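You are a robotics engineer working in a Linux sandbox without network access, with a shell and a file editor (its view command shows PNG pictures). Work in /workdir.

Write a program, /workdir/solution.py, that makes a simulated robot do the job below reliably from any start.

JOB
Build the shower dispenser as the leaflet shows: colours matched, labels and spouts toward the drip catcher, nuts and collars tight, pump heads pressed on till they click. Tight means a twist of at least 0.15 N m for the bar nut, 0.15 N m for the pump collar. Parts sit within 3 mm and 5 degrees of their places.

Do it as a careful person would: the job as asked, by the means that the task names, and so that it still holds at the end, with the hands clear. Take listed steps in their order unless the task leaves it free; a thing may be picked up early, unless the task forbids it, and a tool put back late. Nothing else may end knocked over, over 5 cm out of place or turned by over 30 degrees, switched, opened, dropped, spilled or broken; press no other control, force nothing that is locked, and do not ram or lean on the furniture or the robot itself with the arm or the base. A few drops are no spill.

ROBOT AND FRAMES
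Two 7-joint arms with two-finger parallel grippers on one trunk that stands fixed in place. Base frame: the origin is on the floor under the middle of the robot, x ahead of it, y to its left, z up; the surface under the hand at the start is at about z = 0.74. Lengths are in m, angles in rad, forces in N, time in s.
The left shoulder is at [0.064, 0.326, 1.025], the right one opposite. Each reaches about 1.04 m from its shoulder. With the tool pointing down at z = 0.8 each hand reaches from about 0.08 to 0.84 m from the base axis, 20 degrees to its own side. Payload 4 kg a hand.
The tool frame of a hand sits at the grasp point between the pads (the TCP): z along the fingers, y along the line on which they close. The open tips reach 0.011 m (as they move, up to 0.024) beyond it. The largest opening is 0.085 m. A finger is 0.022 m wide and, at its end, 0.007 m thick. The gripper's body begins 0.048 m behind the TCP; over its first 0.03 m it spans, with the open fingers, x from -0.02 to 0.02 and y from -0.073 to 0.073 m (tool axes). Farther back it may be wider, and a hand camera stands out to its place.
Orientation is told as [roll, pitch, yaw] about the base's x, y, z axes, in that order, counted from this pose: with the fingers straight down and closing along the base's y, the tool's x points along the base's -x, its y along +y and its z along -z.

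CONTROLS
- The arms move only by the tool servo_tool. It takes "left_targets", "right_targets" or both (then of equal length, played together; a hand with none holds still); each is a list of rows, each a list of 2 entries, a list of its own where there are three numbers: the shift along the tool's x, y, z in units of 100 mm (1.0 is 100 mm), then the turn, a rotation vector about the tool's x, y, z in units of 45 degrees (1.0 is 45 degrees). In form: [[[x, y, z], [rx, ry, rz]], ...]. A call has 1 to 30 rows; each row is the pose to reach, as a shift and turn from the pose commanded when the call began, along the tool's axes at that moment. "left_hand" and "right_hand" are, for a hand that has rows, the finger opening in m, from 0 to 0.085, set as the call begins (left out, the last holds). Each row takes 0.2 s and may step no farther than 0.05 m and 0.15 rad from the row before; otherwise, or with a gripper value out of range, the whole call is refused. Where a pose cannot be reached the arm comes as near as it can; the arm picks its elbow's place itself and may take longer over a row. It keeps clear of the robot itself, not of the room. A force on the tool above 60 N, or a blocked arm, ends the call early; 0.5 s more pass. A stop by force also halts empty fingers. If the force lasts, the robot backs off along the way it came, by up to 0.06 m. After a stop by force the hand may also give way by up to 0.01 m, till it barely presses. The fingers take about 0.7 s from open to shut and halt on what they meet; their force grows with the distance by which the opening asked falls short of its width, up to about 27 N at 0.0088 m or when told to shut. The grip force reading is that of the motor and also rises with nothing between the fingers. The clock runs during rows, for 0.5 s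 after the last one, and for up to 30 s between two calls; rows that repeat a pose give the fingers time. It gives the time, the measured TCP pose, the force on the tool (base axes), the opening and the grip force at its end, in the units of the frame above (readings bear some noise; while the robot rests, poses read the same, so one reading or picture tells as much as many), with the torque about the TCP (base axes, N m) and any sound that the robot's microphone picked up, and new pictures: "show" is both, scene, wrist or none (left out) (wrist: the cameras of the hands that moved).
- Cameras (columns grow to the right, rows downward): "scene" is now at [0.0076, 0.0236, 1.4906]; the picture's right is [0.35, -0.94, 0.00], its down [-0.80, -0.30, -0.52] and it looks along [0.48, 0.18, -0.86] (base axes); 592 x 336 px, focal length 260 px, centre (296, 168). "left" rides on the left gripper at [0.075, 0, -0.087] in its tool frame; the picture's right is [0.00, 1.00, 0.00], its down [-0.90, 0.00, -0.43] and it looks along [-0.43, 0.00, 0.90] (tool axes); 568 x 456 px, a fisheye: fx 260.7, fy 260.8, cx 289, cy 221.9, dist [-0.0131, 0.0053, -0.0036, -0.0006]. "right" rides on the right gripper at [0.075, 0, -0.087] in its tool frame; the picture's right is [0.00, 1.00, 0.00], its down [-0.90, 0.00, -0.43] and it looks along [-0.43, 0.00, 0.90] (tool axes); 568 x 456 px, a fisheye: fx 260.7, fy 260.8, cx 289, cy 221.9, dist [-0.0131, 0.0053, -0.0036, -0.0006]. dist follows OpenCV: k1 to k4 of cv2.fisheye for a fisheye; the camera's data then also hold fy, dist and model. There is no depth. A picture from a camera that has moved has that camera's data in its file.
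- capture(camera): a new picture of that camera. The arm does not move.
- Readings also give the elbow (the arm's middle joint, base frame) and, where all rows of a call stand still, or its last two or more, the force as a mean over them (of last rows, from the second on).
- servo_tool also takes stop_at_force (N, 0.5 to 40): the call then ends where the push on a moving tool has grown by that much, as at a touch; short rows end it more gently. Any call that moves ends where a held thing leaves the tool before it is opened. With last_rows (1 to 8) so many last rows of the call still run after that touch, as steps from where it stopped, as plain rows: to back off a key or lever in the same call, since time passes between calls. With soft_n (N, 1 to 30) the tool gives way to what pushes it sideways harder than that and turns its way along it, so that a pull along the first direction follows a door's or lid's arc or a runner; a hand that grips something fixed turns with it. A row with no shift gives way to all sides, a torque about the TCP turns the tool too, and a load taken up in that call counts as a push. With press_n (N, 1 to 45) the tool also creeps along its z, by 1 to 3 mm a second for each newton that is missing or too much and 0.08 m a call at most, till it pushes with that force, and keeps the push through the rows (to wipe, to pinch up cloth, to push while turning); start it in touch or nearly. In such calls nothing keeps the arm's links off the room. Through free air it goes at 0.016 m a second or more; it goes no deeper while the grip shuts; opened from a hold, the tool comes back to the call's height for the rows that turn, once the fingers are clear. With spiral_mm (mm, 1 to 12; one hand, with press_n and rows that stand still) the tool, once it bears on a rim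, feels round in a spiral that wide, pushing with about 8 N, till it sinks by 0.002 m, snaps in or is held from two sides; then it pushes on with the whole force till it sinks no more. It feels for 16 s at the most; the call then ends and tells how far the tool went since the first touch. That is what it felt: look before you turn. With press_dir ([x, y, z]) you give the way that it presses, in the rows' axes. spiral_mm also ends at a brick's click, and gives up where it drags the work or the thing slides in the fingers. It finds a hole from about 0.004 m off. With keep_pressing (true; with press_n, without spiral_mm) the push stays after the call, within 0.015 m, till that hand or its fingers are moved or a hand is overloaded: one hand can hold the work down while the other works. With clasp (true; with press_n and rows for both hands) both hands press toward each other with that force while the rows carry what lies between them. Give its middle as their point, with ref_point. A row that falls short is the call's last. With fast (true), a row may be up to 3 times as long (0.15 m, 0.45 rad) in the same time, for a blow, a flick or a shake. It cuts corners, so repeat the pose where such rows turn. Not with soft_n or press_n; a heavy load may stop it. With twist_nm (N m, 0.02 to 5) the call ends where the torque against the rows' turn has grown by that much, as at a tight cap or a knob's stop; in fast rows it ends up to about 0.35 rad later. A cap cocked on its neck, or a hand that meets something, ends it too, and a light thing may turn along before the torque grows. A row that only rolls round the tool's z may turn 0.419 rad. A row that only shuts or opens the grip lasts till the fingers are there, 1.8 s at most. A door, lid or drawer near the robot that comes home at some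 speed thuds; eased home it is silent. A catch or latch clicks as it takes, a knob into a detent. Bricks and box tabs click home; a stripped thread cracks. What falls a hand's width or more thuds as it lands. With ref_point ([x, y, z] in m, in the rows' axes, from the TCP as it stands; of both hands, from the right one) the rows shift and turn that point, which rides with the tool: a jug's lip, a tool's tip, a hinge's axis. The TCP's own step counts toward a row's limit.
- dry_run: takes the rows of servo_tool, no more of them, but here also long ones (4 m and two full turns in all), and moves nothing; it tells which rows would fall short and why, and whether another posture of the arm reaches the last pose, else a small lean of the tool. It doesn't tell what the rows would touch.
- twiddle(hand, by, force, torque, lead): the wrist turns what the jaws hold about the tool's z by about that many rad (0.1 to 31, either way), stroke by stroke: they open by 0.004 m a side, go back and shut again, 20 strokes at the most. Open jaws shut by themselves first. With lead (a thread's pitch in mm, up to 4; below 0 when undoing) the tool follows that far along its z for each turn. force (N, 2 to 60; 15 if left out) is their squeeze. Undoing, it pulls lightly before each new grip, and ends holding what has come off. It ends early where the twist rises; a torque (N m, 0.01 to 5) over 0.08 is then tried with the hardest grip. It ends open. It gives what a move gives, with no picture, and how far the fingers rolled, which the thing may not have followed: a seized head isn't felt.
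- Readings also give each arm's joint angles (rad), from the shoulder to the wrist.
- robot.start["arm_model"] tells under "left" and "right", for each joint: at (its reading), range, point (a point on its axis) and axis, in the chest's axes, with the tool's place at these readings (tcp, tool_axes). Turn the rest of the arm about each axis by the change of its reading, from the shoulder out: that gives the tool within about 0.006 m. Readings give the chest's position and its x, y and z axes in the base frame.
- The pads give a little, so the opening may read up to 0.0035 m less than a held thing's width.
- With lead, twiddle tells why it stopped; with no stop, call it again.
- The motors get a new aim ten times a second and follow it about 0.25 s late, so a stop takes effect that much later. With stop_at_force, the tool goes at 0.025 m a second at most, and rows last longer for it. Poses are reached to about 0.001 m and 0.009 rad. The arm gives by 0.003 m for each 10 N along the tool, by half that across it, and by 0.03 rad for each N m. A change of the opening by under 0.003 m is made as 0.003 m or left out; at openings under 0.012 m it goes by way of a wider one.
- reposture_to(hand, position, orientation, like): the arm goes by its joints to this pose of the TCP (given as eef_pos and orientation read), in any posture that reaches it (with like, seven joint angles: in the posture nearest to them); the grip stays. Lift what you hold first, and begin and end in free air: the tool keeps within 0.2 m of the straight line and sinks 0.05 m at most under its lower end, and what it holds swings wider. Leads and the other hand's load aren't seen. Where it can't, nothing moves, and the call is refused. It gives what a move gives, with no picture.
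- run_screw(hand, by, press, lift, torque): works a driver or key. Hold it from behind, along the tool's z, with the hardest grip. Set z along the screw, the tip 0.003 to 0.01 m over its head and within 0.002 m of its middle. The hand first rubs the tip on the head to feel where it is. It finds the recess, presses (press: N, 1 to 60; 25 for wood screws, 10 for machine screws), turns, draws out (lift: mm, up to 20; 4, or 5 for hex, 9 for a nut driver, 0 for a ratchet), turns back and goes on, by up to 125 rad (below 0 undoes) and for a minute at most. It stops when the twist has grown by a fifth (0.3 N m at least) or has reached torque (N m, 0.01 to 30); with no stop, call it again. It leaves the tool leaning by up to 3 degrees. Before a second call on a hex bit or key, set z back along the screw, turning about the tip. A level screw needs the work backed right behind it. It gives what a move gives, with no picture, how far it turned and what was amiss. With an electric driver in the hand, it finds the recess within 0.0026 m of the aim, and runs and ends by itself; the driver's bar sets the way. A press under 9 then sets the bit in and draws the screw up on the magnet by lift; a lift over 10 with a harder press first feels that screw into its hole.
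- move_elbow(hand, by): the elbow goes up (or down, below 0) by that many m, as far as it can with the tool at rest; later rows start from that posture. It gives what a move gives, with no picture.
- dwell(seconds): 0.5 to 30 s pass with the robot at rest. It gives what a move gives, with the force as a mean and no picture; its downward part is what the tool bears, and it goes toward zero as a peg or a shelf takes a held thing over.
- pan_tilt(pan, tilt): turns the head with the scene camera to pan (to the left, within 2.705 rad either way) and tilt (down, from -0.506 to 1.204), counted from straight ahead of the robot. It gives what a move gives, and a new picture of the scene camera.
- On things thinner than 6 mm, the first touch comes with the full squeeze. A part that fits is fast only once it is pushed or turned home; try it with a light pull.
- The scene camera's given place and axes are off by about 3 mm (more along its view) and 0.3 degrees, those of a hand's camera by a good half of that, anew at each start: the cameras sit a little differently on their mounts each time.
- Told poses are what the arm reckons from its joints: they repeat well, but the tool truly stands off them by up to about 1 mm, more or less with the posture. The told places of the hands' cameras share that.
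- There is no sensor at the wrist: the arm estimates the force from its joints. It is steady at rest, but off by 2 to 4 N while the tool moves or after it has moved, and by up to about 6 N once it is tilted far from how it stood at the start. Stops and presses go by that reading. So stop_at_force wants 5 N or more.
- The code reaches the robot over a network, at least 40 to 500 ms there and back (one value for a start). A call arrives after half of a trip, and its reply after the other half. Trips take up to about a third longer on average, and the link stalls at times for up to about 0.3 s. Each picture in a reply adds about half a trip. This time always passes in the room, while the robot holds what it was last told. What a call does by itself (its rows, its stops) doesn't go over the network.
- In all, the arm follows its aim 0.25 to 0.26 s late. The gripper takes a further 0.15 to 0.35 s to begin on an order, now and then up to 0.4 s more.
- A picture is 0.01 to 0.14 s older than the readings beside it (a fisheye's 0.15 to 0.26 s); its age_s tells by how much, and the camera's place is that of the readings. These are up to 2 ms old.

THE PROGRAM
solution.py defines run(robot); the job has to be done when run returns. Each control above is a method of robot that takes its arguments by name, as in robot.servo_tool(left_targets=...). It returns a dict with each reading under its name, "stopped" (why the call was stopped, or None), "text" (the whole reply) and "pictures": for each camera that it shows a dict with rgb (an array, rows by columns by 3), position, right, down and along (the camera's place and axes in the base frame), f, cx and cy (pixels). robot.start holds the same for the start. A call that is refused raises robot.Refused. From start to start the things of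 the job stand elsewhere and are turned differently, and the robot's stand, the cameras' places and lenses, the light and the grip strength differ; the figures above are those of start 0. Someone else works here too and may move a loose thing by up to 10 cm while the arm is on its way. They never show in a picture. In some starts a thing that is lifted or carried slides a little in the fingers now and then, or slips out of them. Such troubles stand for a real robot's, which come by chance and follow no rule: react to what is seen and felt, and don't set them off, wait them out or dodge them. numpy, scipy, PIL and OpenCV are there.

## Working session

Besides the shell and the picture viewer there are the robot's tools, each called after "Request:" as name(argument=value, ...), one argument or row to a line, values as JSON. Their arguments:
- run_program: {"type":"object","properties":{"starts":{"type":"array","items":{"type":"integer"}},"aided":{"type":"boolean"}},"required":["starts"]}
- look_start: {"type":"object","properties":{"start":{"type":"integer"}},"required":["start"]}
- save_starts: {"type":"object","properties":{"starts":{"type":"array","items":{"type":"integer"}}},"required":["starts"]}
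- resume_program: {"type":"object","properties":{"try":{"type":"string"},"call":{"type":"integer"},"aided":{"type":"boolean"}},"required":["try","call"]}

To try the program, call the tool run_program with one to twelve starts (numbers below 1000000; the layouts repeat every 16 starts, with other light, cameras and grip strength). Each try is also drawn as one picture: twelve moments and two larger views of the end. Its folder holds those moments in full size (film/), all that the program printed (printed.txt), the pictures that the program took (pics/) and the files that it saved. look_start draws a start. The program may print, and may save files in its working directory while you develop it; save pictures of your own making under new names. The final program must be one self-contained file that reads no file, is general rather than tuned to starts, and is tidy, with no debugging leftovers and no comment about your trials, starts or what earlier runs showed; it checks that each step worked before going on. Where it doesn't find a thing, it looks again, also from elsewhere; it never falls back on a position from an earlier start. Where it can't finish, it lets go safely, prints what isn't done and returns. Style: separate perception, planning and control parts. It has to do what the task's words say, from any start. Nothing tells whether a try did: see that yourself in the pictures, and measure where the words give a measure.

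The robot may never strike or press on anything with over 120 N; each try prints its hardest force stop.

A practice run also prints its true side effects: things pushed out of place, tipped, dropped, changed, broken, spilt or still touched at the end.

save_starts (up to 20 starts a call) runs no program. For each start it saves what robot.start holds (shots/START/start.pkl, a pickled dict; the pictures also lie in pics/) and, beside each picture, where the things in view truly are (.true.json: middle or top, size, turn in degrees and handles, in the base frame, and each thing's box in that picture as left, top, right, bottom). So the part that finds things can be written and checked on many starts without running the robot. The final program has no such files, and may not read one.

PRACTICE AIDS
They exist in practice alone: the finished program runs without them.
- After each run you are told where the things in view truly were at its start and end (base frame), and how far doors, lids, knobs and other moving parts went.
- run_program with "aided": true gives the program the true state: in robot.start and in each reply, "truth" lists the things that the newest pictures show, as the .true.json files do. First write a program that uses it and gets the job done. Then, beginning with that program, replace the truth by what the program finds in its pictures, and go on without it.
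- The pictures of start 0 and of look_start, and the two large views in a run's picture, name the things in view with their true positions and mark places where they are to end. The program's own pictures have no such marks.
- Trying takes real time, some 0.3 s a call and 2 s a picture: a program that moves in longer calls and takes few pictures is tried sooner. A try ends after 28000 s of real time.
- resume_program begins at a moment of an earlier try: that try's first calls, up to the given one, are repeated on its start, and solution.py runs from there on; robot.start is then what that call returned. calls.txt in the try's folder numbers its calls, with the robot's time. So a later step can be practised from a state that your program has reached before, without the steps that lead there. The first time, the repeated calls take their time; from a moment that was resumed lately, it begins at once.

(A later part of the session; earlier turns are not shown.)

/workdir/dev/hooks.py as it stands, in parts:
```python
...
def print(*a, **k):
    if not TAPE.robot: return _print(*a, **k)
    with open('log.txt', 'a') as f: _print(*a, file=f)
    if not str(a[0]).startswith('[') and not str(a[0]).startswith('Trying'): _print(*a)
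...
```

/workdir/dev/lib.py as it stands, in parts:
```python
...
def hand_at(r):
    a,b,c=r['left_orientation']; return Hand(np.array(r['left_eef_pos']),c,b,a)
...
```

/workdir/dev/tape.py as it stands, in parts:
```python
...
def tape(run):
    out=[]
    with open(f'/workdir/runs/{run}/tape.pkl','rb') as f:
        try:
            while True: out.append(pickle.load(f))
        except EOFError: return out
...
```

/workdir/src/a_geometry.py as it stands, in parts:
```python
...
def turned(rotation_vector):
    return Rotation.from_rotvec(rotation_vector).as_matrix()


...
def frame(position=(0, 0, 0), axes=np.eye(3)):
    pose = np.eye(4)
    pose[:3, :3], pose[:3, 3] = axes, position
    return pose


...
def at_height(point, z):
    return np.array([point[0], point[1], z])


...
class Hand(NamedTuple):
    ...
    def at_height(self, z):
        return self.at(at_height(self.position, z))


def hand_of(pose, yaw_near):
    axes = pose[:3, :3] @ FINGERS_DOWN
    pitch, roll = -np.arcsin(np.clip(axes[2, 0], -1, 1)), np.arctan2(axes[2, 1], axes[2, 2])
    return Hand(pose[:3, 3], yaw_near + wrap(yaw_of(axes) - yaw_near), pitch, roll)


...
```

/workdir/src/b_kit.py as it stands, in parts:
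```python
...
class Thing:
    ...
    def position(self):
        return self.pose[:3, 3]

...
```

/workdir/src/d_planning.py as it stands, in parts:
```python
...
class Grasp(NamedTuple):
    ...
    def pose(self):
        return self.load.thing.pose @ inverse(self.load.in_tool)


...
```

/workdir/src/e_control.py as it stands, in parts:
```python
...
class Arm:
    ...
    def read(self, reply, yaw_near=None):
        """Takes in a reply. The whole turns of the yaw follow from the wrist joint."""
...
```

View /tmp/a.png

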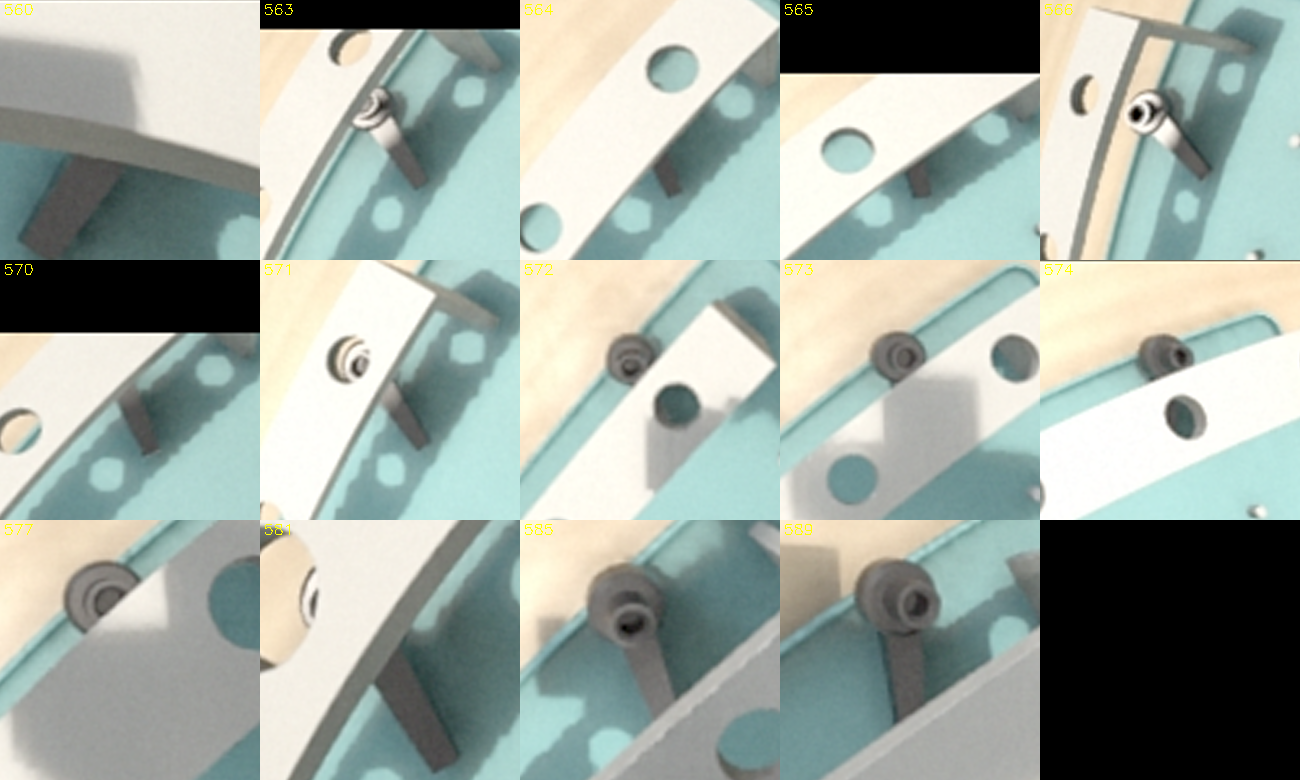

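```bash
cd /workdir; export OMP_NUM_THREADS=1; cat > /tmp/v12.py <<'E'
exec(open('/workdir/dev/lib2.py').read())
run='038_start188'; T=tape(run); s=T[0][2]
sh=np.add(s['chest position'],at_height(s['arm_model']['left']['point'][0],0)); print('shoulder',sh, s['arm_model']['left']['range'])
for n in list(range(258,273))+[281,282,283,294,295,307,308,320,321,333,334]:
    name,kw,r=T[n]; h=hand_at(r); goal=''
    if name=='servo_tool':
        row=kw['left_targets'][-1]; g=hand_at(T[n-1][2]).pose@frame(np.array(row[0])*.1,turned(np.array(row[1])*np.pi/4)); g=hand_of(g,np.pi); goal=f'{g.position.round(3)} {np.round(g[1:],2)}'
    print(n,name[:5],h.position.round(3),np.round(h[1:],2),'goal',goal,np.round(r['left_joint angles'],2))
print(T[269][2]['text'][:900])
E
dev/py /tmp/v12.py
```

```text
shoulder [0.0599 0.33   1.0248] [[-3.05433, 3.05433], [-2.19911, 2.19911], [-3.05433, 3.05433], [0.03491, 2.53073], [-3.05433, 3.05433], [-2.04204, 2.04204], [-3.05433, 3.05433]]
258 servo [0.476 0.315 0.99 ] [ 3.1  0.  -0. ] goal [0.475 0.316 0.99 ] [3.11 0.   0.  ] [ 0.2   0.31  0.23  1.68 -0.07  1.16  0.08]
259 servo [0.191 0.287 0.917] [ 2.82 -0.3  -0.  ] goal [0.191 0.288 0.916] [ 2.83 -0.3  -0.  ] [0.37 0.04 0.05 2.37 0.   1.03 0.  ]
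260 servo [0.191 0.287 0.885] [ 2.82 -0.3  -0.  ] goal [0.191 0.287 0.885] [ 2.82 -0.3  -0.  ] [ 0.36  0.13  0.05  2.42 -0.    0.89  0.01]
261 servo [0.191 0.287 0.885] [ 2.82 -0.3  -0.  ] goal [0.191 0.287 0.885] [ 2.82 -0.3  -0.  ] [ 0.36  0.13  0.05  2.42 -0.    0.89  0.01]
262 servo [0.191 0.287 0.917] [ 2.82 -0.3  -0.  ] goal [0.191 0.287 0.916] [ 2.82 -0.3  -0.  ] [0.36 0.04 0.05 2.37 0.   1.03 0.  ]
263 servo [0.19  0.238 0.915] [ 2.53 -0.15  0.  ] goal [0.19  0.238 0.915] [ 2.52 -0.15 -0.  ] [ 0.5  -0.03 -0.1   2.4  -0.    0.93  0.01]
264 servo [0.282 0.258 0.915] [ 2.83 -0.01  0.  ] goal [0.282 0.257 0.916] [ 2.83 -0.   -0.  ] [ 0.35  0.03  0.04  2.32 -0.    0.8   0.01]
265 servo [0.282 0.258 0.856] [ 2.83 -0.   -0.  ] goal [0.282 0.258 0.855] [ 2.83 -0.01  0.  ] [ 0.4   0.19  0.1   2.44 -0.04  0.52  0.05]
266 servo [0.282 0.258 0.856] [ 2.83 -0.   -0.  ] goal [0.282 0.258 0.856] [ 2.83 -0.   -0.  ] [ 0.4   0.19  0.1   2.44 -0.04  0.52  0.05]
267 servo [0.282 0.258 0.916] [2.83 0.   0.  ] goal [0.282 0.257 0.916] [ 2.83 -0.   -0.  ] [ 0.41  0.02  0.1   2.33 -0.    0.79  0.01]
268 servo [0.219 0.327 0.915] [ 3.12 -0.15  0.  ] goal [0.22  0.328 0.916] [ 3.13 -0.15  0.  ] [ 0.26 -0.04  0.24  2.41  0.01  0.92 -0.01]
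269 servo [0.223 0.303 0.915] [-2.99  0.09 -0.  ] goal [0.236 0.211 0.916] [3.91 1.   0.  ] [-0.   -0.23 -0.18  2.53 -0.01  0.75 -0.32]
270 servo [0.223 0.304 1.1  ] [-2.99  0.1   0.  ] goal [0.223 0.303 1.1  ] [ 3.3   0.09 -0.  ] [ 0.   -0.44 -0.1   2.   -0.02  1.49 -0.25]
271 repos [0.45  0.299 1.12 ] [ 0. -0. -0.] goal  [-0.24  0.2  -0.41  1.41  0.08  1.54  2.98]
272 servo [0.191 0.288 0.916] [ 2.83 -0.3  -0.  ] goal [0.192 0.287 0.916] [ 2.83 -0.3   0.  ] [-0.13  0.06 -0.46  2.35  0.03  1.04 -0.04]
281 servo [0.22  0.328 0.916] [ 3.12 -0.15  0.  ] goal [0.22  0.328 0.917] [ 3.13 -0.15 -0.  ] [-0.34 -0.03 -0.33  2.39 -0.01  0.93  0.04]
282 servo [0.225 0.295 0.917] [-2.93  0.14 -0.  ] goal [0.236 0.212 0.916] [3.9  0.87 0.  ] [-0.69 -0.35 -0.69  2.53 -0.27  0.77 -0.01]
283 servo [0.225 0.296 1.1  ] [-2.93  0.14 -0.  ] goal [0.225 0.295 1.1  ] [ 3.35  0.14 -0.01] [-0.57 -0.53 -0.37  2.   -0.18  1.5   0.03]
294 servo [0.219 0.328 0.917] [ 3.13 -0.15  0.  ] goal [0.219 0.328 0.917] [ 3.13 -0.15  0.  ] [-0.35 -0.03 -0.35  2.39 -0.01  0.93  0.03]
295 servo [0.224 0.299 0.917] [-2.96  0.12 -0.  ] goal [0.236 0.211 0.916] [3.91 1.   0.  ] [-0.7  -0.34 -0.67  2.53 -0.27  0.78  0.05]
307 servo [0.219 0.328 0.917] [ 3.13 -0.15  0.  ] goal [0.219 0.327 0.917] [ 3.12 -0.15  0.  ] [-0.36 -0.03 -0.35  2.39 -0.01  0.93  0.04]
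308 servo [0.225 0.296 0.917] [-2.94  0.14 -0.  ] goal [0.237 0.212 0.916] [3.91 0.87 0.01] [-0.71 -0.36 -0.69  2.53 -0.28  0.77  0.02]
320 servo [0.22  0.328 0.917] [ 3.13 -0.15  0.  ] goal [0.219 0.327 0.916] [ 3.13 -0.15  0.  ] [-0.32 -0.03 -0.31  2.39 -0.01  0.94  0.03]
321 servo [0.224 0.3   0.917] [-2.97  0.12 -0.  ] goal [0.236 0.212 0.916] [ 3.9  1.  -0. ] [-0.58 -0.31 -0.6   2.53 -0.21  0.76 -0.03]
333 servo [0.219 0.328 0.917] [ 3.13 -0.15  0.  ] goal [0.22  0.328 0.917] [ 3.13 -0.15  0.  ] [-0.35 -0.04 -0.34  2.39 -0.01  0.93  0.03]
334 servo [0.225 0.295 0.917] [-2.93  0.13 -0.  ] goal [0.237 0.212 0.916] [3.91 0.87 0.  ] [-0.67 -0.35 -0.68  2.53 -0.26  0.77 -0.02]
t: 1052.4
left_eef_pos: [0.223, 0.3028, 0.9153]
left_orientation: [-0.002, 0.094, -2.986]
left_ft_force: [0.2, 0.3, -1.5]
left_torque: [0.01, -0.1, -0.1]
left_grip_width: 0.0328
left_gripper_force: 0.1
left_joint angles: [-0.005, -0.227, -0.178, 2.529, -0.01, 0.747, -0.318]
left_elbow: [-0.035, 0.335, 1.4351]
left hand out of reach, approached as far as the arm can: row 4 (row 4: joint 4 at its end (1 is at the shoulder); short by 0.006 m and 0.07 rad)
right_eef_pos: [0.2508, -0.5796, 1.1501]
right_orientation: [0.002, 0.0, 0.0]
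right_ft_force: [1.9, 0.0, 1.2]
right_torque: [-0.07, 0.22, -0.08]
right_grip_width: 0.0851
right_gripper_force: 0.1
right_joint angles: [-1.799, 0.827, -2.155, 1.503, 0.756, 2.039, 2.998]
right_elbow: [-0.024, -0.624, 1.3139]
left joints allow a turn about the tool's z of: [3.491, -2.443]
chest position: [-0.0001, 0.0, 1.0248]
chest axes: [[1.0, 0.0, 0.0], [0.0,
```

```bash
cd /workdir; ls; wc -l src/*; grep -n "def \|^class " src/d_planning* src/e_control* src/f_job*
```

```text
dev
exp
old
pics
runs
shots
solution.py
src
start0
tab.py
   348 src/a_geometry.py
   251 src/b_kit.py
   564 src/c_perception.py
   429 src/d_planning.py
   145 src/e_control.py
   572 src/f_job.py
  2309 total
src/d_planning.py:14:class Load(NamedTuple):
src/d_planning.py:23:class Grasp(NamedTuple):
src/d_planning.py:30:    def pose(self):
src/d_planning.py:34:class Reach:
src/d_planning.py:39:    def __init__(self, shoulder):
src/d_planning.py:43:    def middle_yaw(self, position):
src/d_planning.py:46:    def hand(self, pose):
src/d_planning.py:49:    def allows(self, hand):
src/d_planning.py:65:    def strain(self, hand):
src/d_planning.py:71:def hand_skin(opening):
src/d_planning.py:76:def bulk(opening, load=None):
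src/d_planning.py:82:class Relief:
src/d_planning.py:88:    def __init__(self, things):
src/d_planning.py:99:    def cells(self, points):
src/d_planning.py:102:    def over(self, points):
src/d_planning.py:107:    def shows(self, points, eye):
src/d_planning.py:113:    def could_bear(self, shape, pose):
src/d_planning.py:118:    def headroom(self, points, hand):
src/d_planning.py:124:    def crowding(self, points, hand):
src/d_planning.py:129:    def clear_height(self, points, hand):
src/d_planning.py:133:    def cruise_height(self, points, start, goal):
src/d_planning.py:142:def askew(kind, yaw):
src/d_planning.py:146:def grip(kind, yaw, pitch):
src/d_planning.py:159:def peek(hand, thing):
src/d_planning.py:165:def between_pads(planned, reached):
src/d_planning.py:171:def pinch(thing, waist, closing, lean):
src/d_planning.py:186:class Planner:
src/d_planning.py:192:    def __init__(self, reach, things):
src/d_planning.py:196:    def cost(self, hand, load, slack):
src/d_planning.py:204:    def seating(self, load, seat):
src/d_planning.py:213:    def landing(self, load, places):
src/d_planning.py:223:    def set_downs(self, load, places):
src/d_planning.py:247:    def takings(self, thing):
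src/d_planning.py:260:    def pinchings(self, thing):
src/d_planning.py:285:    def grasp(self, thing, seat, places, shunned=()):
src/d_planning.py:288:        def price(option):
src/d_planning.py:305:    def vantage(self, hand, point, points, floor=None):
src/d_planning.py:318:    def overlook(self, point, points, floor=None, yaw=None):
src/d_planning.py:327:def survey_hands(shift):
src/d_planning.py:334:def places_over(low, high):
src/d_planning.py:341:def places_round(reach, centre, radius):
src/d_planning.py:346:def calibration_hands(reach, stand):
src/d_planning.py:359:class Scene:
src/d_planning.py:363:    def __init__(self, reach):
src/d_planning.py:371:    def unpack_rack(self):
src/d_planning.py:379:    def fitted(self, part, step):
src/d_planning.py:383:    def known(self, but=None):
src/d_planning.py:387:    def planner(self, but=None):
src/d_planning.py:391:    def bounds(self):
src/d_planning.py:398:    def gap(self, point, thing):
src/d_planning.py:402:    def places(self, but=None):
src/d_planning.py:416:    def seat(self, step):
src/d_planning.py:419:    def start(self, step):
src/d_planning.py:423:    def sits(self, part, step, raised=0.0):
src/e_control.py:11:class Setback(Exception):
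src/e_control.py:15:class OutOfReach(Setback):
src/e_control.py:19:class Impasse(Setback):
src/e_control.py:23:class Arm:
src/e_control.py:30:    def __init__(self, robot, side):
src/e_control.py:38:    def read(self, reply, yaw_near=None):
src/e_control.py:51:    def resume(self):
src/e_control.py:55:    def move(self, goal=None, opening=None, step=STEP, hold=0, **options):
src/e_control.py:73:    def follow(self, path, options):
src/e_control.py:95:    def reckon(self, travel):
src/e_control.py:106:    def lower(self, goal, force, step=0.004):
src/e_control.py:116:    def feel_round(self, force, width_mm):
src/e_control.py:121:    def screw(self, by, lead, torque):
src/e_control.py:135:    def tangled(self):
src/e_control.py:139:    def unwind(self):
src/f_job.py:3:class Carrier:
src/f_job.py:8:    def __init__(self, arm, scene):
src/f_job.py:11:    def bulk(self):
src/f_job.py:14:    def move(self, goal=None, **options):
src/f_job.py:20:    def lower(self, goal, **options):
src/f_job.py:26:    def check_load(self):
src/f_job.py:35:    def travel(self, goal, **options):
src/f_job.py:52:    def rise(self):
src/f_job.py:57:    def untangle(self):
src/f_job.py:64:    def take(self, grasp):
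src/f_job.py:80:    def insert(self, goal):
src/f_job.py:90:    def press_home(self, height):
src/f_job.py:98:    def let_go(self, pose):
src/f_job.py:104:    def put_down(self, pose):
src/f_job.py:110:    def set_aside(self):
src/f_job.py:119:    def put_back(self):
src/f_job.py:126:    def abandon(self):
src/f_job.py:136:class Scout:
src/f_job.py:139:    def __init__(self, carrier):
src/f_job.py:144:    def look(self, hand, near=False, **options):
src/f_job.py:151:    def take_stock(self, views, low, high, things):
src/f_job.py:162:    def survey(self, things):
src/f_job.py:176:    def views_over(self, places, floor):
src/f_job.py:185:    def find_again(self, thing):
src/f_job.py:213:    def search(self, thing, views, area, floors, knots, guesses=()):
src/f_job.py:217:        def possible(pose):
src/f_job.py:226:    def find_fallen(self, thing, area):
src/f_job.py:237:    def examine(self, thing):
src/f_job.py:251:    def find_trays(self, views):
src/f_job.py:260:    def calibrate(self):
src/f_job.py:278:    def find_everything(self):
src/f_job.py:292:    def sight(self, views, thing, reach):
src/f_job.py:302:    def spot(self, thing):
src/f_job.py:320:    def find_label(self, flask):
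src/f_job.py:331:    def close_in(self, grasp, first_view):
src/f_job.py:342:    def look_at_seat(self, step, hover):
src/f_job.py:356:    def follow_stand(self, views):
src/f_job.py:365:    def true_start(self, step, views):
src/f_job.py:375:    def check_grip(self, view):
src/f_job.py:386:    def inspect(self, thing):
src/f_job.py:409:def persist(action, *arguments, tries=5):
src/f_job.py:419:class Builder:
src/f_job.py:424:    def __init__(self, robot):
src/f_job.py:432:    def begin_step(self):
src/f_job.py:438:    def build(self):
src/f_job.py:449:    def install(self, step):
src/f_job.py:465:    def choose(self, step):
src/f_job.py:467:        def cost(thing):
src/f_job.py:474:    def grasp(self, thing, seat=None):
src/f_job.py:477:    def pick(self, thing, seat=None):
src/f_job.py:497:    def make_room(self, thing):
src/f_job.py:506:    def place(self, step):
src/f_job.py:516:        def hand_for(start):
src/f_job.py:519:        def hover():
src/f_job.py:538:    def screw(self, step):
src/f_job.py:555:    def withdraw(self):
src/f_job.py:566:def run(robot):
```

```bash
cd /workdir; sed -n 1,140p src/d_planning.py; sed -n 186,325p src/d_planning.py
```

```text
# =============================================================================
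# Planning: where the hand can be, and how to hold a part for its seat
# =============================================================================

TABLE_AREA = np.array([(0.15, -0.45), (0.85, 0.90)])
OVER_LOOSE_THINGS = TABLE + 0.150       # nothing that may have been moved stands as high
ROOMY, TAKING, LEAVING, SNUG = 0.020, 0.012, 0.008, 0.006   # by how much the fingers open round a part
WIDEST = 0.085
SIGHT_LINE = np.linspace(CAMERA, (0, 0, 0.025), 60)


class Load(NamedTuple):
    """A thing in the hand."""
    thing: Thing
    in_tool: np.ndarray
    span: float
    makeshift: bool = False     # whether the grip will only do for setting it aside
    home: np.ndarray = None     # the pose at which it may be put back


class Grasp(NamedTuple):
    cost: float
    load: Load = None           # the thing as it will lie in the hand
    opening: float = None
    blind: bool = False         # whether something hides the thing from the camera

    @property
    def pose(self):
        return self.load.thing.pose @ inverse(self.load.in_tool)


class Reach:
    """The poses that the arm takes easily, with its elbow up."""

    UPPER_ARM, FOREARM, WRIST = 0.421, 0.314, 0.310

    def __init__(self, shoulder):
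        self.shoulder = shoulder
        self.back = np.inf      # the x from which the leaflet's board slopes up

    def middle_yaw(self, position):
        return bearing(position - self.shoulder) + np.pi

    def hand(self, pose):
        return hand_of(pose, self.middle_yaw(pose[:3, 3]))

    def allows(self, hand):
        fingers = hand.pose[:3, 2]
        wrist = hand.position - self.WRIST * fingers
        arm = wrist - self.shoulder
        length, out = np.linalg.norm(arm), np.hypot(*arm[:2])
        if not 0.27 < length < 0.712 or out < 0.12 or fingers[2] > -0.5 or hand.position[0] < 0.16:
            return False
        if (wrist[0] + 0.06 > self.back + 0.55 * (wrist[2] - TABLE)
                or np.linalg.norm(wrist - self.shoulder * (1, -1, 1)) < 0.17):     # the other shoulder
            return False
        rise, gap = np.arctan2(arm[2], out), (self.UPPER_ARM ** 2 - self.FOREARM ** 2) / length
        upper_slope = rise + np.arccos((length + gap) / (2 * self.UPPER_ARM))
        fore_slope = rise - np.arccos((length - gap) / (2 * self.FOREARM))
        forearm = np.cos(fore_slope) * heading(bearing(arm)) + np.sin(fore_slope) * UP
        return upper_slope < 1.62 and forearm @ fingers > np.cos(1.95)

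    def strain(self, hand):
        """Small for an upright hand with the wrist joint in the middle of its range."""
        return (abs(hand.yaw - self.middle_yaw(hand.position)) / np.pi) ** 4 + np.hypot(hand.pitch, hand.roll)


@lru_cache(maxsize=None)
def hand_skin(opening):
    points = np.vstack([block.skin() for block in hand_blocks(opening)])
    return points[points[:, 2] > -0.175]


def bulk(opening, load=None):
    """Points over the hand and its load, in the tool frame."""
    points = hand_skin(round(opening, 3))
    return np.vstack([points, carry(load.in_tool, load.thing.shape.skin)]) if load else points


class Relief:
    """A height map of the known things, grown sideways by several margins."""

    CELL, MARGINS = 0.001, (0.002, 0.005, 0.009, 0.016)
    LEVELS = TABLE + np.array([0.035, 0.06, 0.085, 0.106, 0.116, 0.139])   # near the tops of things

    def __init__(self, things):
        self.low, high = TABLE_AREA
        heights = np.full(np.rint((high - self.low) / self.CELL).astype(int)[::-1], TABLE, np.float32)
        outlines = [carry(thing.pose, block.corners()) for thing in things for block in thing.shape.blocks]
        for corners in sorted(outlines, key=lambda corners: corners[:, 2].max()):
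            cv2.fillConvexPoly(heights, cv2.convexHull(self.cells(corners)), corners[:, 2].max())
        self.heights = heights
        sizes = [1 + 2 * round(margin / self.CELL) for margin in self.MARGINS]
        self.maps = np.dstack([cv2.dilate(heights, cv2.getStructuringElement(cv2.MORPH_ELLIPSE, (n, n)))
                               for n in sizes])

    def cells(self, points):
        return np.rint((points[:, :2] - self.low) / self.CELL).astype(np.int32)

    def over(self, points):
        """How high the points are over what is below them."""
        cells = (points[..., :2] - self.low).reshape(-1, points.shape[-2], 2) / self.CELL
        return points[..., 2] - lookup(self.heights, cells, cv2.INTER_NEAREST).reshape(points.shape[:-1])

    def shows(self, points, eye):
        """Which of the points an eye above can see past the known things."""
        rays = (eye - points) / np.maximum(eye[2] - points[..., 2:], 0.001)
        rises = [0.005, 0.012, *(np.maximum(level - points[..., 2:], 0.005) for level in self.LEVELS)]
        return np.all([self.over(points + rise * rays) > 0 for rise in rises], axis=0)

    def could_bear(self, shape, pose):
        """Whether a shape so posed would neither float nor be sunk in a known thing."""
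        heights = self.over(carry(pose, shape.skin))
        return heights.min() < 0.015 and np.mean(heights < -0.005) < 0.2

    def headroom(self, points, hand):
        """Per point of the tool frame and per margin, the height over what is below."""
        points = carry(hand.pose, points)
        x, y = np.clip(self.cells(points), 0, np.array(self.maps.shape[1::-1]) - 1).T
        return points[:, 2:] - self.maps[y, x]

    def crowding(self, points, hand):
        """0 in the open, more near things, infinite where the hand would touch."""
        inside = (self.headroom(points, hand) < 0).sum(axis=0)
        return np.inf if inside[0] else np.sqrt(inside[1:]) @ (0.3, 0.06, 0.02)

    def clear_height(self, points, hand):
        """The lowest height of the TCP at which the hand is well clear here."""
        return hand.position[2] - self.headroom(points, hand)[:, -1].min() + 0.012

    def cruise_height(self, points, start, goal):
        """The lowest height of the TCP for a safe straight move between two places."""
        ends = np.array([np.r_[hand.position[:2], 0, hand[1:]] for hand in (start, goal)])
        count = 2 + int(np.abs(ends[1] - ends[0]) @ (100, 100, 0, 12, 12, 12))
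        hands = [Hand(row[:3], *row[3:]) for row in np.linspace(*ends, count)]
        return max(max(self.clear_height(points, hand),
                       OVER_LOOSE_THINGS - carry(hand.pose, points)[:, 2].min()) for hand in hands)

class Planner:
    """Chooses hand poses that are in reach and clear of the known things."""

    LEANS = (0.0, 0.15, 0.3, 0.45, 0.6, 0.75, -0.15, -0.3, -0.45, -0.6, -0.75)
    STEEP_LEANS = (0.0, 0.3, 0.6, 0.87, 1.0, -0.3, -0.58, -0.7)

    def __init__(self, reach, things):
        self.reach, self.things, self.relief = reach, things, Relief(things)
        self.landings = {}

    def cost(self, hand, load, slack):
        """Of coming down to this pose for a part, or going up from it."""
        lowest = carry(hand.pose @ load.in_tool, load.thing.shape.hull)[:, 2].min()
        lifted = hand.raised(max(OVER_LOOSE_THINGS - lowest, load.thing.kind.entry + 0.03))
        if not (self.reach.allows(hand) and self.reach.allows(lifted)):
            return np.inf
        return self.reach.strain(hand) + self.relief.crowding(bulk(min(load.span + slack, WIDEST)), hand)

    def seating(self, load, seat):
        """The cheapest way round to set a load on its seat: (cost, its pose there)."""
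        kind = load.thing.kind
        if load.makeshift:
            return np.inf, None
        poses = [seat @ upright((0, 0, 0), k * TURN / kind.seatings) for k in range(kind.seatings)]
        costs = [self.cost(self.reach.hand(pose @ inverse(load.in_tool)), load, LEAVING) for pose in poses]
        return min(costs), poses[np.argmin(costs)]

    def landing(self, load, places):
        """The cheapest way to set a load aside, as near upright as the grip allows:
        (cost, its pose there)."""
        shape = load.thing.shape
        key = np.rint(carry(load.in_tool, [shape.middle, shape.middle + 0.03 * UP]) / 0.003).tobytes()
        if key not in self.landings:
            self.landings[key] = min(self.set_downs(load, places), key=lambda way: way[0],
                                     default=(np.inf, None))
        return self.landings[key]

    def set_downs(self, load, places):
        """The ways to set a load down, best on the tray, off which it can't roll. On its
        side, it has to lie so that it can be stood up."""
        shape = load.thing.shape
        for up in load.thing.kind.rescue.landings:
            x, y, z = load.in_tool[:3, :3] @ up
            pitch = np.arctan2(x, -z)
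            if abs(y) > 0.2 or not -0.73 < pitch < 1.02:
                continue
            for place, yaw in product(places, ANY_YAW[::2]):
                tool = Hand(np.zeros(3), yaw, pitch).pose
                foot = carry(tool @ load.in_tool, shape.hull)[:, 2].min()
                fall = max(foot - carry(tool, bulk(load.span))[:, 2].min(), 0)
                tool[:3, 3] = place - at_height(carry(tool @ load.in_tool, shape.middle), foot - fall)
                hand, pose = self.reach.hand(tool), tool @ load.in_tool
                if fall > 0.007 or self.relief.headroom(carry(load.in_tool, shape.skin),
                                                        hand)[:, 2].min() < 0:
                    continue
                cost = self.cost(hand, load, LEAVING) + 300 * fall + 10 * (1 - up[2]) + (place[2] < TRAY)
                if abs(up[2]) < 0.5:
                    righting = Hand(hand.position + 0.01 * UP, bearing(pose[:3, 2]), 1.0)
                    cost += self.cost(self.reach.hand(righting.pose), load, ROOMY)
                yield cost, pose

    def takings(self, thing):
        """The ways to take a thing that stands as it should."""
        kind = thing.kind
        for yaw, lean, station in product(kind.grips, self.LEANS, kind.stations):
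            tool = frame((station, 0, 0)) @ grip(kind, yaw, lean)
            hand, load = self.reach.hand(thing.pose @ tool), Load(thing, inverse(tool), kind.span)
            for slack, price in ((TAKING, 0.0), (SNUG, 1.0)):
                cost = self.cost(hand, load, slack) + price
                if np.isfinite(cost):
                    blind = self.relief.headroom(SIGHT_LINE, peek(hand, thing))[:, 1].min() < 0
                    cost += 2 * abs(lean) + 10 * abs(station) + 1.5 * blind + askew(kind, yaw)
                    yield Grasp(cost, load, kind.span + slack, blind)

    def pinchings(self, thing):
        """The ways to take a thing that lies any way up. The hand is raised off what is
        under it, as long as the pads still cover the thing. Such a grip will do for
        the seat only on a long part that lies level, and well from behind on a core's stem."""
        rescue, with_thing, up = thing.kind.rescue, Relief([*self.things, thing]), thing.pose[2, :3]
        for (rank, waist), closing in product(enumerate(rescue.waists), rescue.closings):
            slope = abs(up @ closing)
            if thing.kind is HEADS and slope < 0.25:    # level pads get farthest past its round back
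                closing, slope = (closing - up * (up @ closing)) / np.sqrt(1 - slope ** 2), 0
            for lean, slack in product(self.STEEP_LEANS if slope < 0.55 else (), (ROOMY, TAKING, SNUG)):
                tool, span, depth = pinch(thing, np.array(waist), closing, lean)
                hand, opening = self.reach.hand(tool), min(span + slack, WIDEST)
                rise = max(0.0015 - min(with_thing.headroom(bulk(opening), hand)[:, 0].min(),
                                        self.relief.headroom(bulk(span), hand)[:, 0].min()), 0)
                cover = depth * np.cos(lean) + 0.011 * abs(np.sin(lean)) - rise
                if cover > 0.0015:
                    hand = hand.raised(rise)
                    in_tool = inverse(hand.pose) @ thing.pose
                    sound = (rank == 0 and in_tool[2, 2] < -0.75 and rise < 0.005 if thing.kind is CORES
                             else thing.kind.long and tilt_of(thing.pose) < 0.3)
                    load = Load(thing, in_tool, span, not sound)
                    cost = (self.cost(hand, load, slack) + 4 * slope + 0.002 / cover + 0.2 * rank
                            + 100 * (ROOMY - slack) + 40 * max(span - thing.kind.span, 0) + 0.5 * (lean < 0))
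                    yield Grasp(cost, load, opening)

    def grasp(self, thing, seat, places, shunned=()):
        """The cheapest way to take a thing to its seat or, failing that, to one of the
        places. Hands like the shunned ones have failed before."""
        def price(option):
            _, closing, fingers = option.pose[:3, :3].T
            failures = sum((closing @ other[:3, 1]) ** 2 * (fingers @ other[:3, 2]) for other in shunned)
            return option.cost + failures * max(failures / 2, 1)

        best = Grasp(np.inf)
        for ways in (self.pinchings,) if thing.fallen else (self.takings, self.pinchings):
            for option in [] if best.load else sorted(ways(thing), key=price):
                if price(option) >= best.cost - 0.1:
                    break
                onward = np.inf if seat is None else self.seating(option.load, seat)[0]
                if np.isinf(onward) and price(option) + 10 < best.cost:
                    onward = 10 + self.landing(option.load, places)[0]
                if price(option) + onward < best.cost:
                    best = option._replace(cost=price(option) + onward)
        return best

    def vantage(self, hand, point, points, floor=None):
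        """A pose, turned like the hand, with the camera over a point or as nearly as
        the arm allows, and as low as is safe; None if there is none."""
        over = at_height(point, 0) - at_height(carry(hand.pose, CAMERA), 0)
        for share in (1.0, 0.6, 0.3, 0.0):
            there = hand.at(hand.position + share * over)
            lowest = (self.relief.cruise_height(points, there, there) if floor is None
                      else max(self.relief.clear_height(points, there), floor))
            for rise in (0.0, 0.03, 0.06):
                if self.reach.allows(there.at_height(lowest + rise)):
                    return there.at_height(lowest + rise)
        return None

    def overlook(self, point, points, floor=None, yaw=None):
        """A vantage over a point, leaning if the point is too far for an upright hand."""
        middle = self.reach.middle_yaw(point)
        yaw = middle if yaw is None else middle + wrap(yaw - middle)
        hands = [self.vantage(Hand(point, yaw, lean), point, points, floor) for lean in self.LEANS]
        return min((hand for hand in hands if hand), default=None,
                   key=lambda hand: abs(hand.pitch) + 10 * spacing(carry(hand.pose, CAMERA), point))
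```

```bash
cd /workdir; cat src/e_control.py; cat src/f_job.py | sed -n 1,135p
```

```text
# =============================================================================
# Control
# =============================================================================

TOUCHED, LOST_HOLD = "force on the tool changed", "left the tool"     # in the robot's replies
FELL_SHORT = "the arm fell short"


class Setback(Exception):
    """Something didn't go as planned, and the step has to be tried afresh."""


class OutOfReach(Setback):
    """The arm doesn't get to a pose."""


class Impasse(Setback):
    """A setback that another try wouldn't get round."""


class Arm:
    """Moves one hand through absolute poses by way of the relative servo rows."""

    STEP, SWING = 0.04, 0.135                           # most per row
    SCATTER = np.diag([0.0005] * 3 + [0.004] * 3) ** 2  # of reached about commanded poses
    DRIFT = np.diag([0.00012] * 3 + [0.0003] * 3) ** 2

    def __init__(self, robot, side):
        self.robot, self.side = robot, side
        self.shoulder = np.add(robot.start["chest position"],
                               at_height(robot.start["arm_model"][side]["point"][0], 0))
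        self.clicked = False
        self.read(robot.start)
        self.resume()

    def read(self, reply, yaw_near=None):
        """Takes in a reply. The whole turns of the yaw follow from the wrist joint."""
        self.reply = reply
        self.clicked |= any(sound in str(reply.get("heard")) for sound in ("snap", "click"))
        self.joints = reply[f"{self.side}_joint angles"]
        self.width = reply[f"{self.side}_grip_width"]
        self.force = np.array(reply[f"{self.side}_ft_force"])
        position = np.array(reply[f"{self.side}_eef_pos"])
        roll, pitch, yaw = reply[f"{self.side}_orientation"]
        if yaw_near is None:
            yaw_near = bearing(position - self.shoulder) + np.pi - self.joints[6]
        self.hand = Hand(position, yaw_near + wrap(yaw - yaw_near), pitch, roll)

    def resume(self):
        """After a call that steers by itself, rows count from where the hand is."""
        self.commanded, self.doubt = self.hand, self.SCATTER.copy()

    def move(self, goal=None, opening=None, step=STEP, hold=0, **options):
        """Goes straight to the goal. Returns why it was stopped, or None."""
        goal = self.commanded if goal is None else goal
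        while True:
            start = np.r_[self.commanded.position, self.commanded[1:]]
            change = np.r_[goal.position, goal[1:]] - start
            count = int(np.ceil(max(np.linalg.norm(change[:3]) / step,
                                    np.abs(change[3:]).sum() / self.SWING, 1e-9)))
            last = count + hold <= 30
            shares = np.minimum(np.arange(1, (count + hold if last else 20) + 1) / count, 1)
            path = [Hand(p[:3], *p[3:]) for p in start + shares[:, None] * change]
            asked = {key: value for key, value in options.items() if last or key != "show"}
            if opening is not None:
                asked[f"{self.side}_hand"], opening = float(opening), None
            stopped = self.follow(path, asked)
            if stopped or last:
                return stopped

    def follow(self, path, options):
        before, to_tool = self.commanded, inverse(self.commanded.pose)
        rows = [[list(step[:3, 3] / 0.1), list(turn_of(step[:3, :3]) / (np.pi / 4))]
                for step in (to_tool @ hand.pose for hand in path)]
        reply = self.robot.servo_tool(**{f"{self.side}_targets": rows}, **options)
        goal, stopped = path[-1], reply["stopped"]
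        self.read(reply, None if stopped and self.side == "left" else goal.yaw)
        travel, miss = goal.position - before.position, self.hand.position - goal.position
        if stopped and TOUCHED in stopped and travel.any():
            line = travel / np.linalg.norm(travel)
            self.commanded = goal.at(goal.position + line * (miss @ line))
        elif stopped or "press_n" in options:
            self.resume()
        elif np.linalg.norm(miss) > 0.012:
            self.resume()
            return FELL_SHORT
        else:
            self.commanded = goal
            if np.linalg.norm(travel) > 0.008 and "stop_at_force" not in options:
                self.reckon(travel)
        return stopped

    def reckon(self, travel):
        """A Kalman step on the commanded pose, which the robot doesn't tell."""
        lever = np.eye(6)
        lever[:3, 3:] = np.cross(np.eye(3), travel).T
        doubt = lever @ self.doubt @ lever.T + self.DRIFT
        gain = doubt @ np.linalg.inv(doubt + self.SCATTER)
        told, seen = self.commanded.pose, self.hand.pose
        error = np.r_[seen[:3, 3] - told[:3, 3], turn_of(seen[:3, :3] @ told[:3, :3].T)]
        self.commanded = hand_of(nudged(told, gain @ error), self.commanded.yaw)
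        self.doubt = doubt - gain @ doubt

    def lower(self, goal, force, step=0.004):
        """Feels its way down to a goal. Returns how far above it the hand ends.
        A stop that comes with headway is tried again, as the force reading drifts."""
        for _ in range(8):
            before = self.hand.position[2]
            stopped = self.move(goal, step=step, stop_at_force=force)
            if TOUCHED not in (stopped or "") or before - self.hand.position[2] < 0.001:
                break
        return self.hand.position[2] - goal.position[2]

    def feel_round(self, force, width_mm):
        """Presses down and spirals till the load sinks."""
        down = self.commanded.pose[:3, :3].T @ -UP
        self.move(hold=1, press_n=force, spiral_mm=width_mm, press_dir=list(down))

    def screw(self, by, lead, torque):
        """Turns what is between the jaws, by up to an angle. Returns the angle rolled,
        and whether the twist rose to the torque."""
        rolled, stopped = 0.0, ""
        for _ in range(8):
            turn = np.copysign(min(abs(by) - rolled, 31), by)
            self.read(self.robot.twiddle(hand=self.side, by=turn, force=15, torque=torque, lead=lead * 1000))
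            rolled += abs(self.reply.get("fingers rolled", 0.0))
            stopped = self.reply["stopped"] or ""
            if rolled > abs(by) - 1 or "rose to the torque" in stopped or "off" in stopped.split():
                break
        self.resume()
        return rolled, "rose to the torque" in stopped

    def tangled(self):
        """Whether the elbow or the wrist has swung over."""
        return self.joints[1] < 0 or max(abs(self.joints[k]) for k in (0, 2, 4)) > 1.7

    def unwind(self):
        """Brings the arm into the posture that Reach reckons with."""
        with suppress(self.robot.Refused):
            self.read(self.robot.reposture_to(
                hand=self.side, position=[0.45, 0.3, 1.12], orientation=[0, 0, 0],
                like=[-0.2, 0.3, -0.4, 1.4, 0.15, 1.45, 2.8]))
            self.resume()


class Carrier:
    """Moves the left hand, and what it holds, among the known things."""

    TOUCH = 6.0     # the lightest touch that the arm feels reliably

    def __init__(self, arm, scene):
        self.arm, self.scene, self.load = arm, scene, None

    def bulk(self):
        return bulk(self.arm.width, self.load)

    def move(self, goal=None, **options):
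        stopped = self.arm.move(goal, **options)
        self.check_load()
        if stopped:
            raise (OutOfReach if stopped == FELL_SHORT else Setback)(stopped)

    def lower(self, goal, **options):
        """Feels its way to a goal; returns how far above it the hand was held up."""
        left = self.arm.lower(goal, self.TOUCH, **options)
        self.check_load()
        return left

    def check_load(self):
        if self.load and (self.arm.width < 0.004 or LOST_HOLD in (self.arm.reply["stopped"] or "")):
            thing, home, here, self.load = self.load.thing, self.load.home, self.arm.hand.position, None
            if thing.kind is CORES and home is not None and spacing(here, home[:3, 3]) < 0.03:
                thing.pose = home       # it may have slid back into the rack
            else:
                thing.pose, thing.fallen, thing.strayed = upright(at_height(here, TRAY)), True, True
            raise Setback(f"the {thing.kind.name} slipped out of the fingers")

    def travel(self, goal, **options):
        """Goes up, over and down to a goal."""
        if goal is None:
            raise OutOfReach("the place is out of reach")
        here = self.arm.commanded
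        points = np.vstack([self.bulk(), bulk(options.get("opening", self.arm.width))])
        cruise = self.scene.planner().relief.cruise_height(points, here, goal)
        if here.position[2] < cruise - 0.003:
            self.move(here.at_height(cruise))
        if goal.position[2] >= cruise - 0.003:
            return self.move(goal, **options)
        self.move(goal.at_height(cruise), opening=options.pop("opening", None))
        if self.lower(goal) > 0.002:
            raise Setback("something is in the hand's way")
        if options:
            self.move(**options)

    def rise(self):
        """Takes the hand up clear of everything, or as far as the arm goes."""
        with suppress(OutOfReach):
            self.move(self.arm.commanded.at_height(max(self.arm.hand.position[2], 1.1)))

    def untangle(self):
        """Puts the arm right if it has swung over into another posture."""
        if self.arm.tangled():
            self.rise()
            self.arm.unwind()
            self.check_load()

    def take(self, grasp):
        """Comes down round a thing from just over it, and grips it."""
        load, hand = grasp.load, hand_of(grasp.pose, self.arm.commanded.yaw)
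        thing, rough = load.thing, load.thing.fallen or load.makeshift
        self.move(hand.at_height(self.arm.commanded.position[2]))
        if self.lower(hand) > (0.004 if rough else 0.002):
            raise Setback(f"the fingers were held up beside the {thing.kind.name}")
        self.move(opening=0.0, hold=4)
        if abs(self.arm.width - load.span) > (0.3 * load.span if rough else 0.003):
            self.move(opening=grasp.opening, hold=4)
            thing.strayed = thing.fallen or thing.kind is CORES
            raise Setback(f"the fingers missed the {thing.kind.name}")
        in_tool = between_pads(load.in_tool, inverse(self.arm.hand.pose) @ thing.pose)
        home = None if rough or thing.kind is HEADS else thing.pose     # not back on a peg
        self.load, thing.pose = load._replace(in_tool=in_tool, home=home), None

    def insert(self, goal):
        """Lowers the load onto a seat, feeling round where it is held up."""
        kind, floor = self.load.thing.kind, goal.position[2] - 0.002
        self.arm.clicked = False
        if self.lower(goal.at_height(floor), step=0.0025) - 0.002 > kind.caught:
            self.arm.feel_round(8, 2.5)
            self.check_load()
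            if self.lower(self.arm.commanded.at_height(floor), step=0.0025) - 0.003 > kind.caught:
                raise Setback(f"the {kind.name} doesn't go onto its seat")

    def press_home(self, height):
        """Pushes the load down to its click by aiming ever deeper; the arm's give sets the force."""
        for depth in (0.0015, 0.004, 0.0065, 0.0095, 0.013):
            self.move(self.arm.commanded.at_height(height - depth), step=0.001, hold=1)
            if self.arm.clicked:
                return self.move(self.arm.commanded.at_height(height))
        raise Setback(f"the {self.load.thing.kind.name} doesn't click")

    def let_go(self, pose):
        """Opens the fingers; the load is expected to settle at the pose."""
        load, self.load = self.load, None
        load.thing.pose = pose
        self.move(opening=min(max(load.span, self.arm.width) + LEAVING, WIDEST), hold=4)

    def put_down(self, pose):
        hand = self.scene.reach.hand(pose @ inverse(self.load.in_tool))
        self.travel(hand.raised(0.025))
        self.lower(hand.raised(-0.008))
        self.let_go(pose)

    def set_aside(self):
        """Puts the load down in the open, as near upright as its grip allows."""
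        thing = self.load.thing
        cost, pose = self.scene.planner().landing(self.load, self.scene.places())
        if np.isinf(cost):
            raise Setback(f"there is no room to set the {thing.kind.name} down")
        thing.fallen = True
        self.put_down(pose)

    def put_back(self):
        """Puts the load down, so that it can be taken afresh."""
        if self.load.home is None:
            self.set_aside()
        else:
            self.put_down(self.load.home)

    def abandon(self):
        """Sets the load down on whatever is under it."""
        self.lower(self.arm.commanded.at_height(TABLE))
        self.let_go(self.arm.hand.pose @ self.load.in_tool)


# =============================================================================
# Looking: which pictures to take, and what they mean for the scene
# =============================================================================
```

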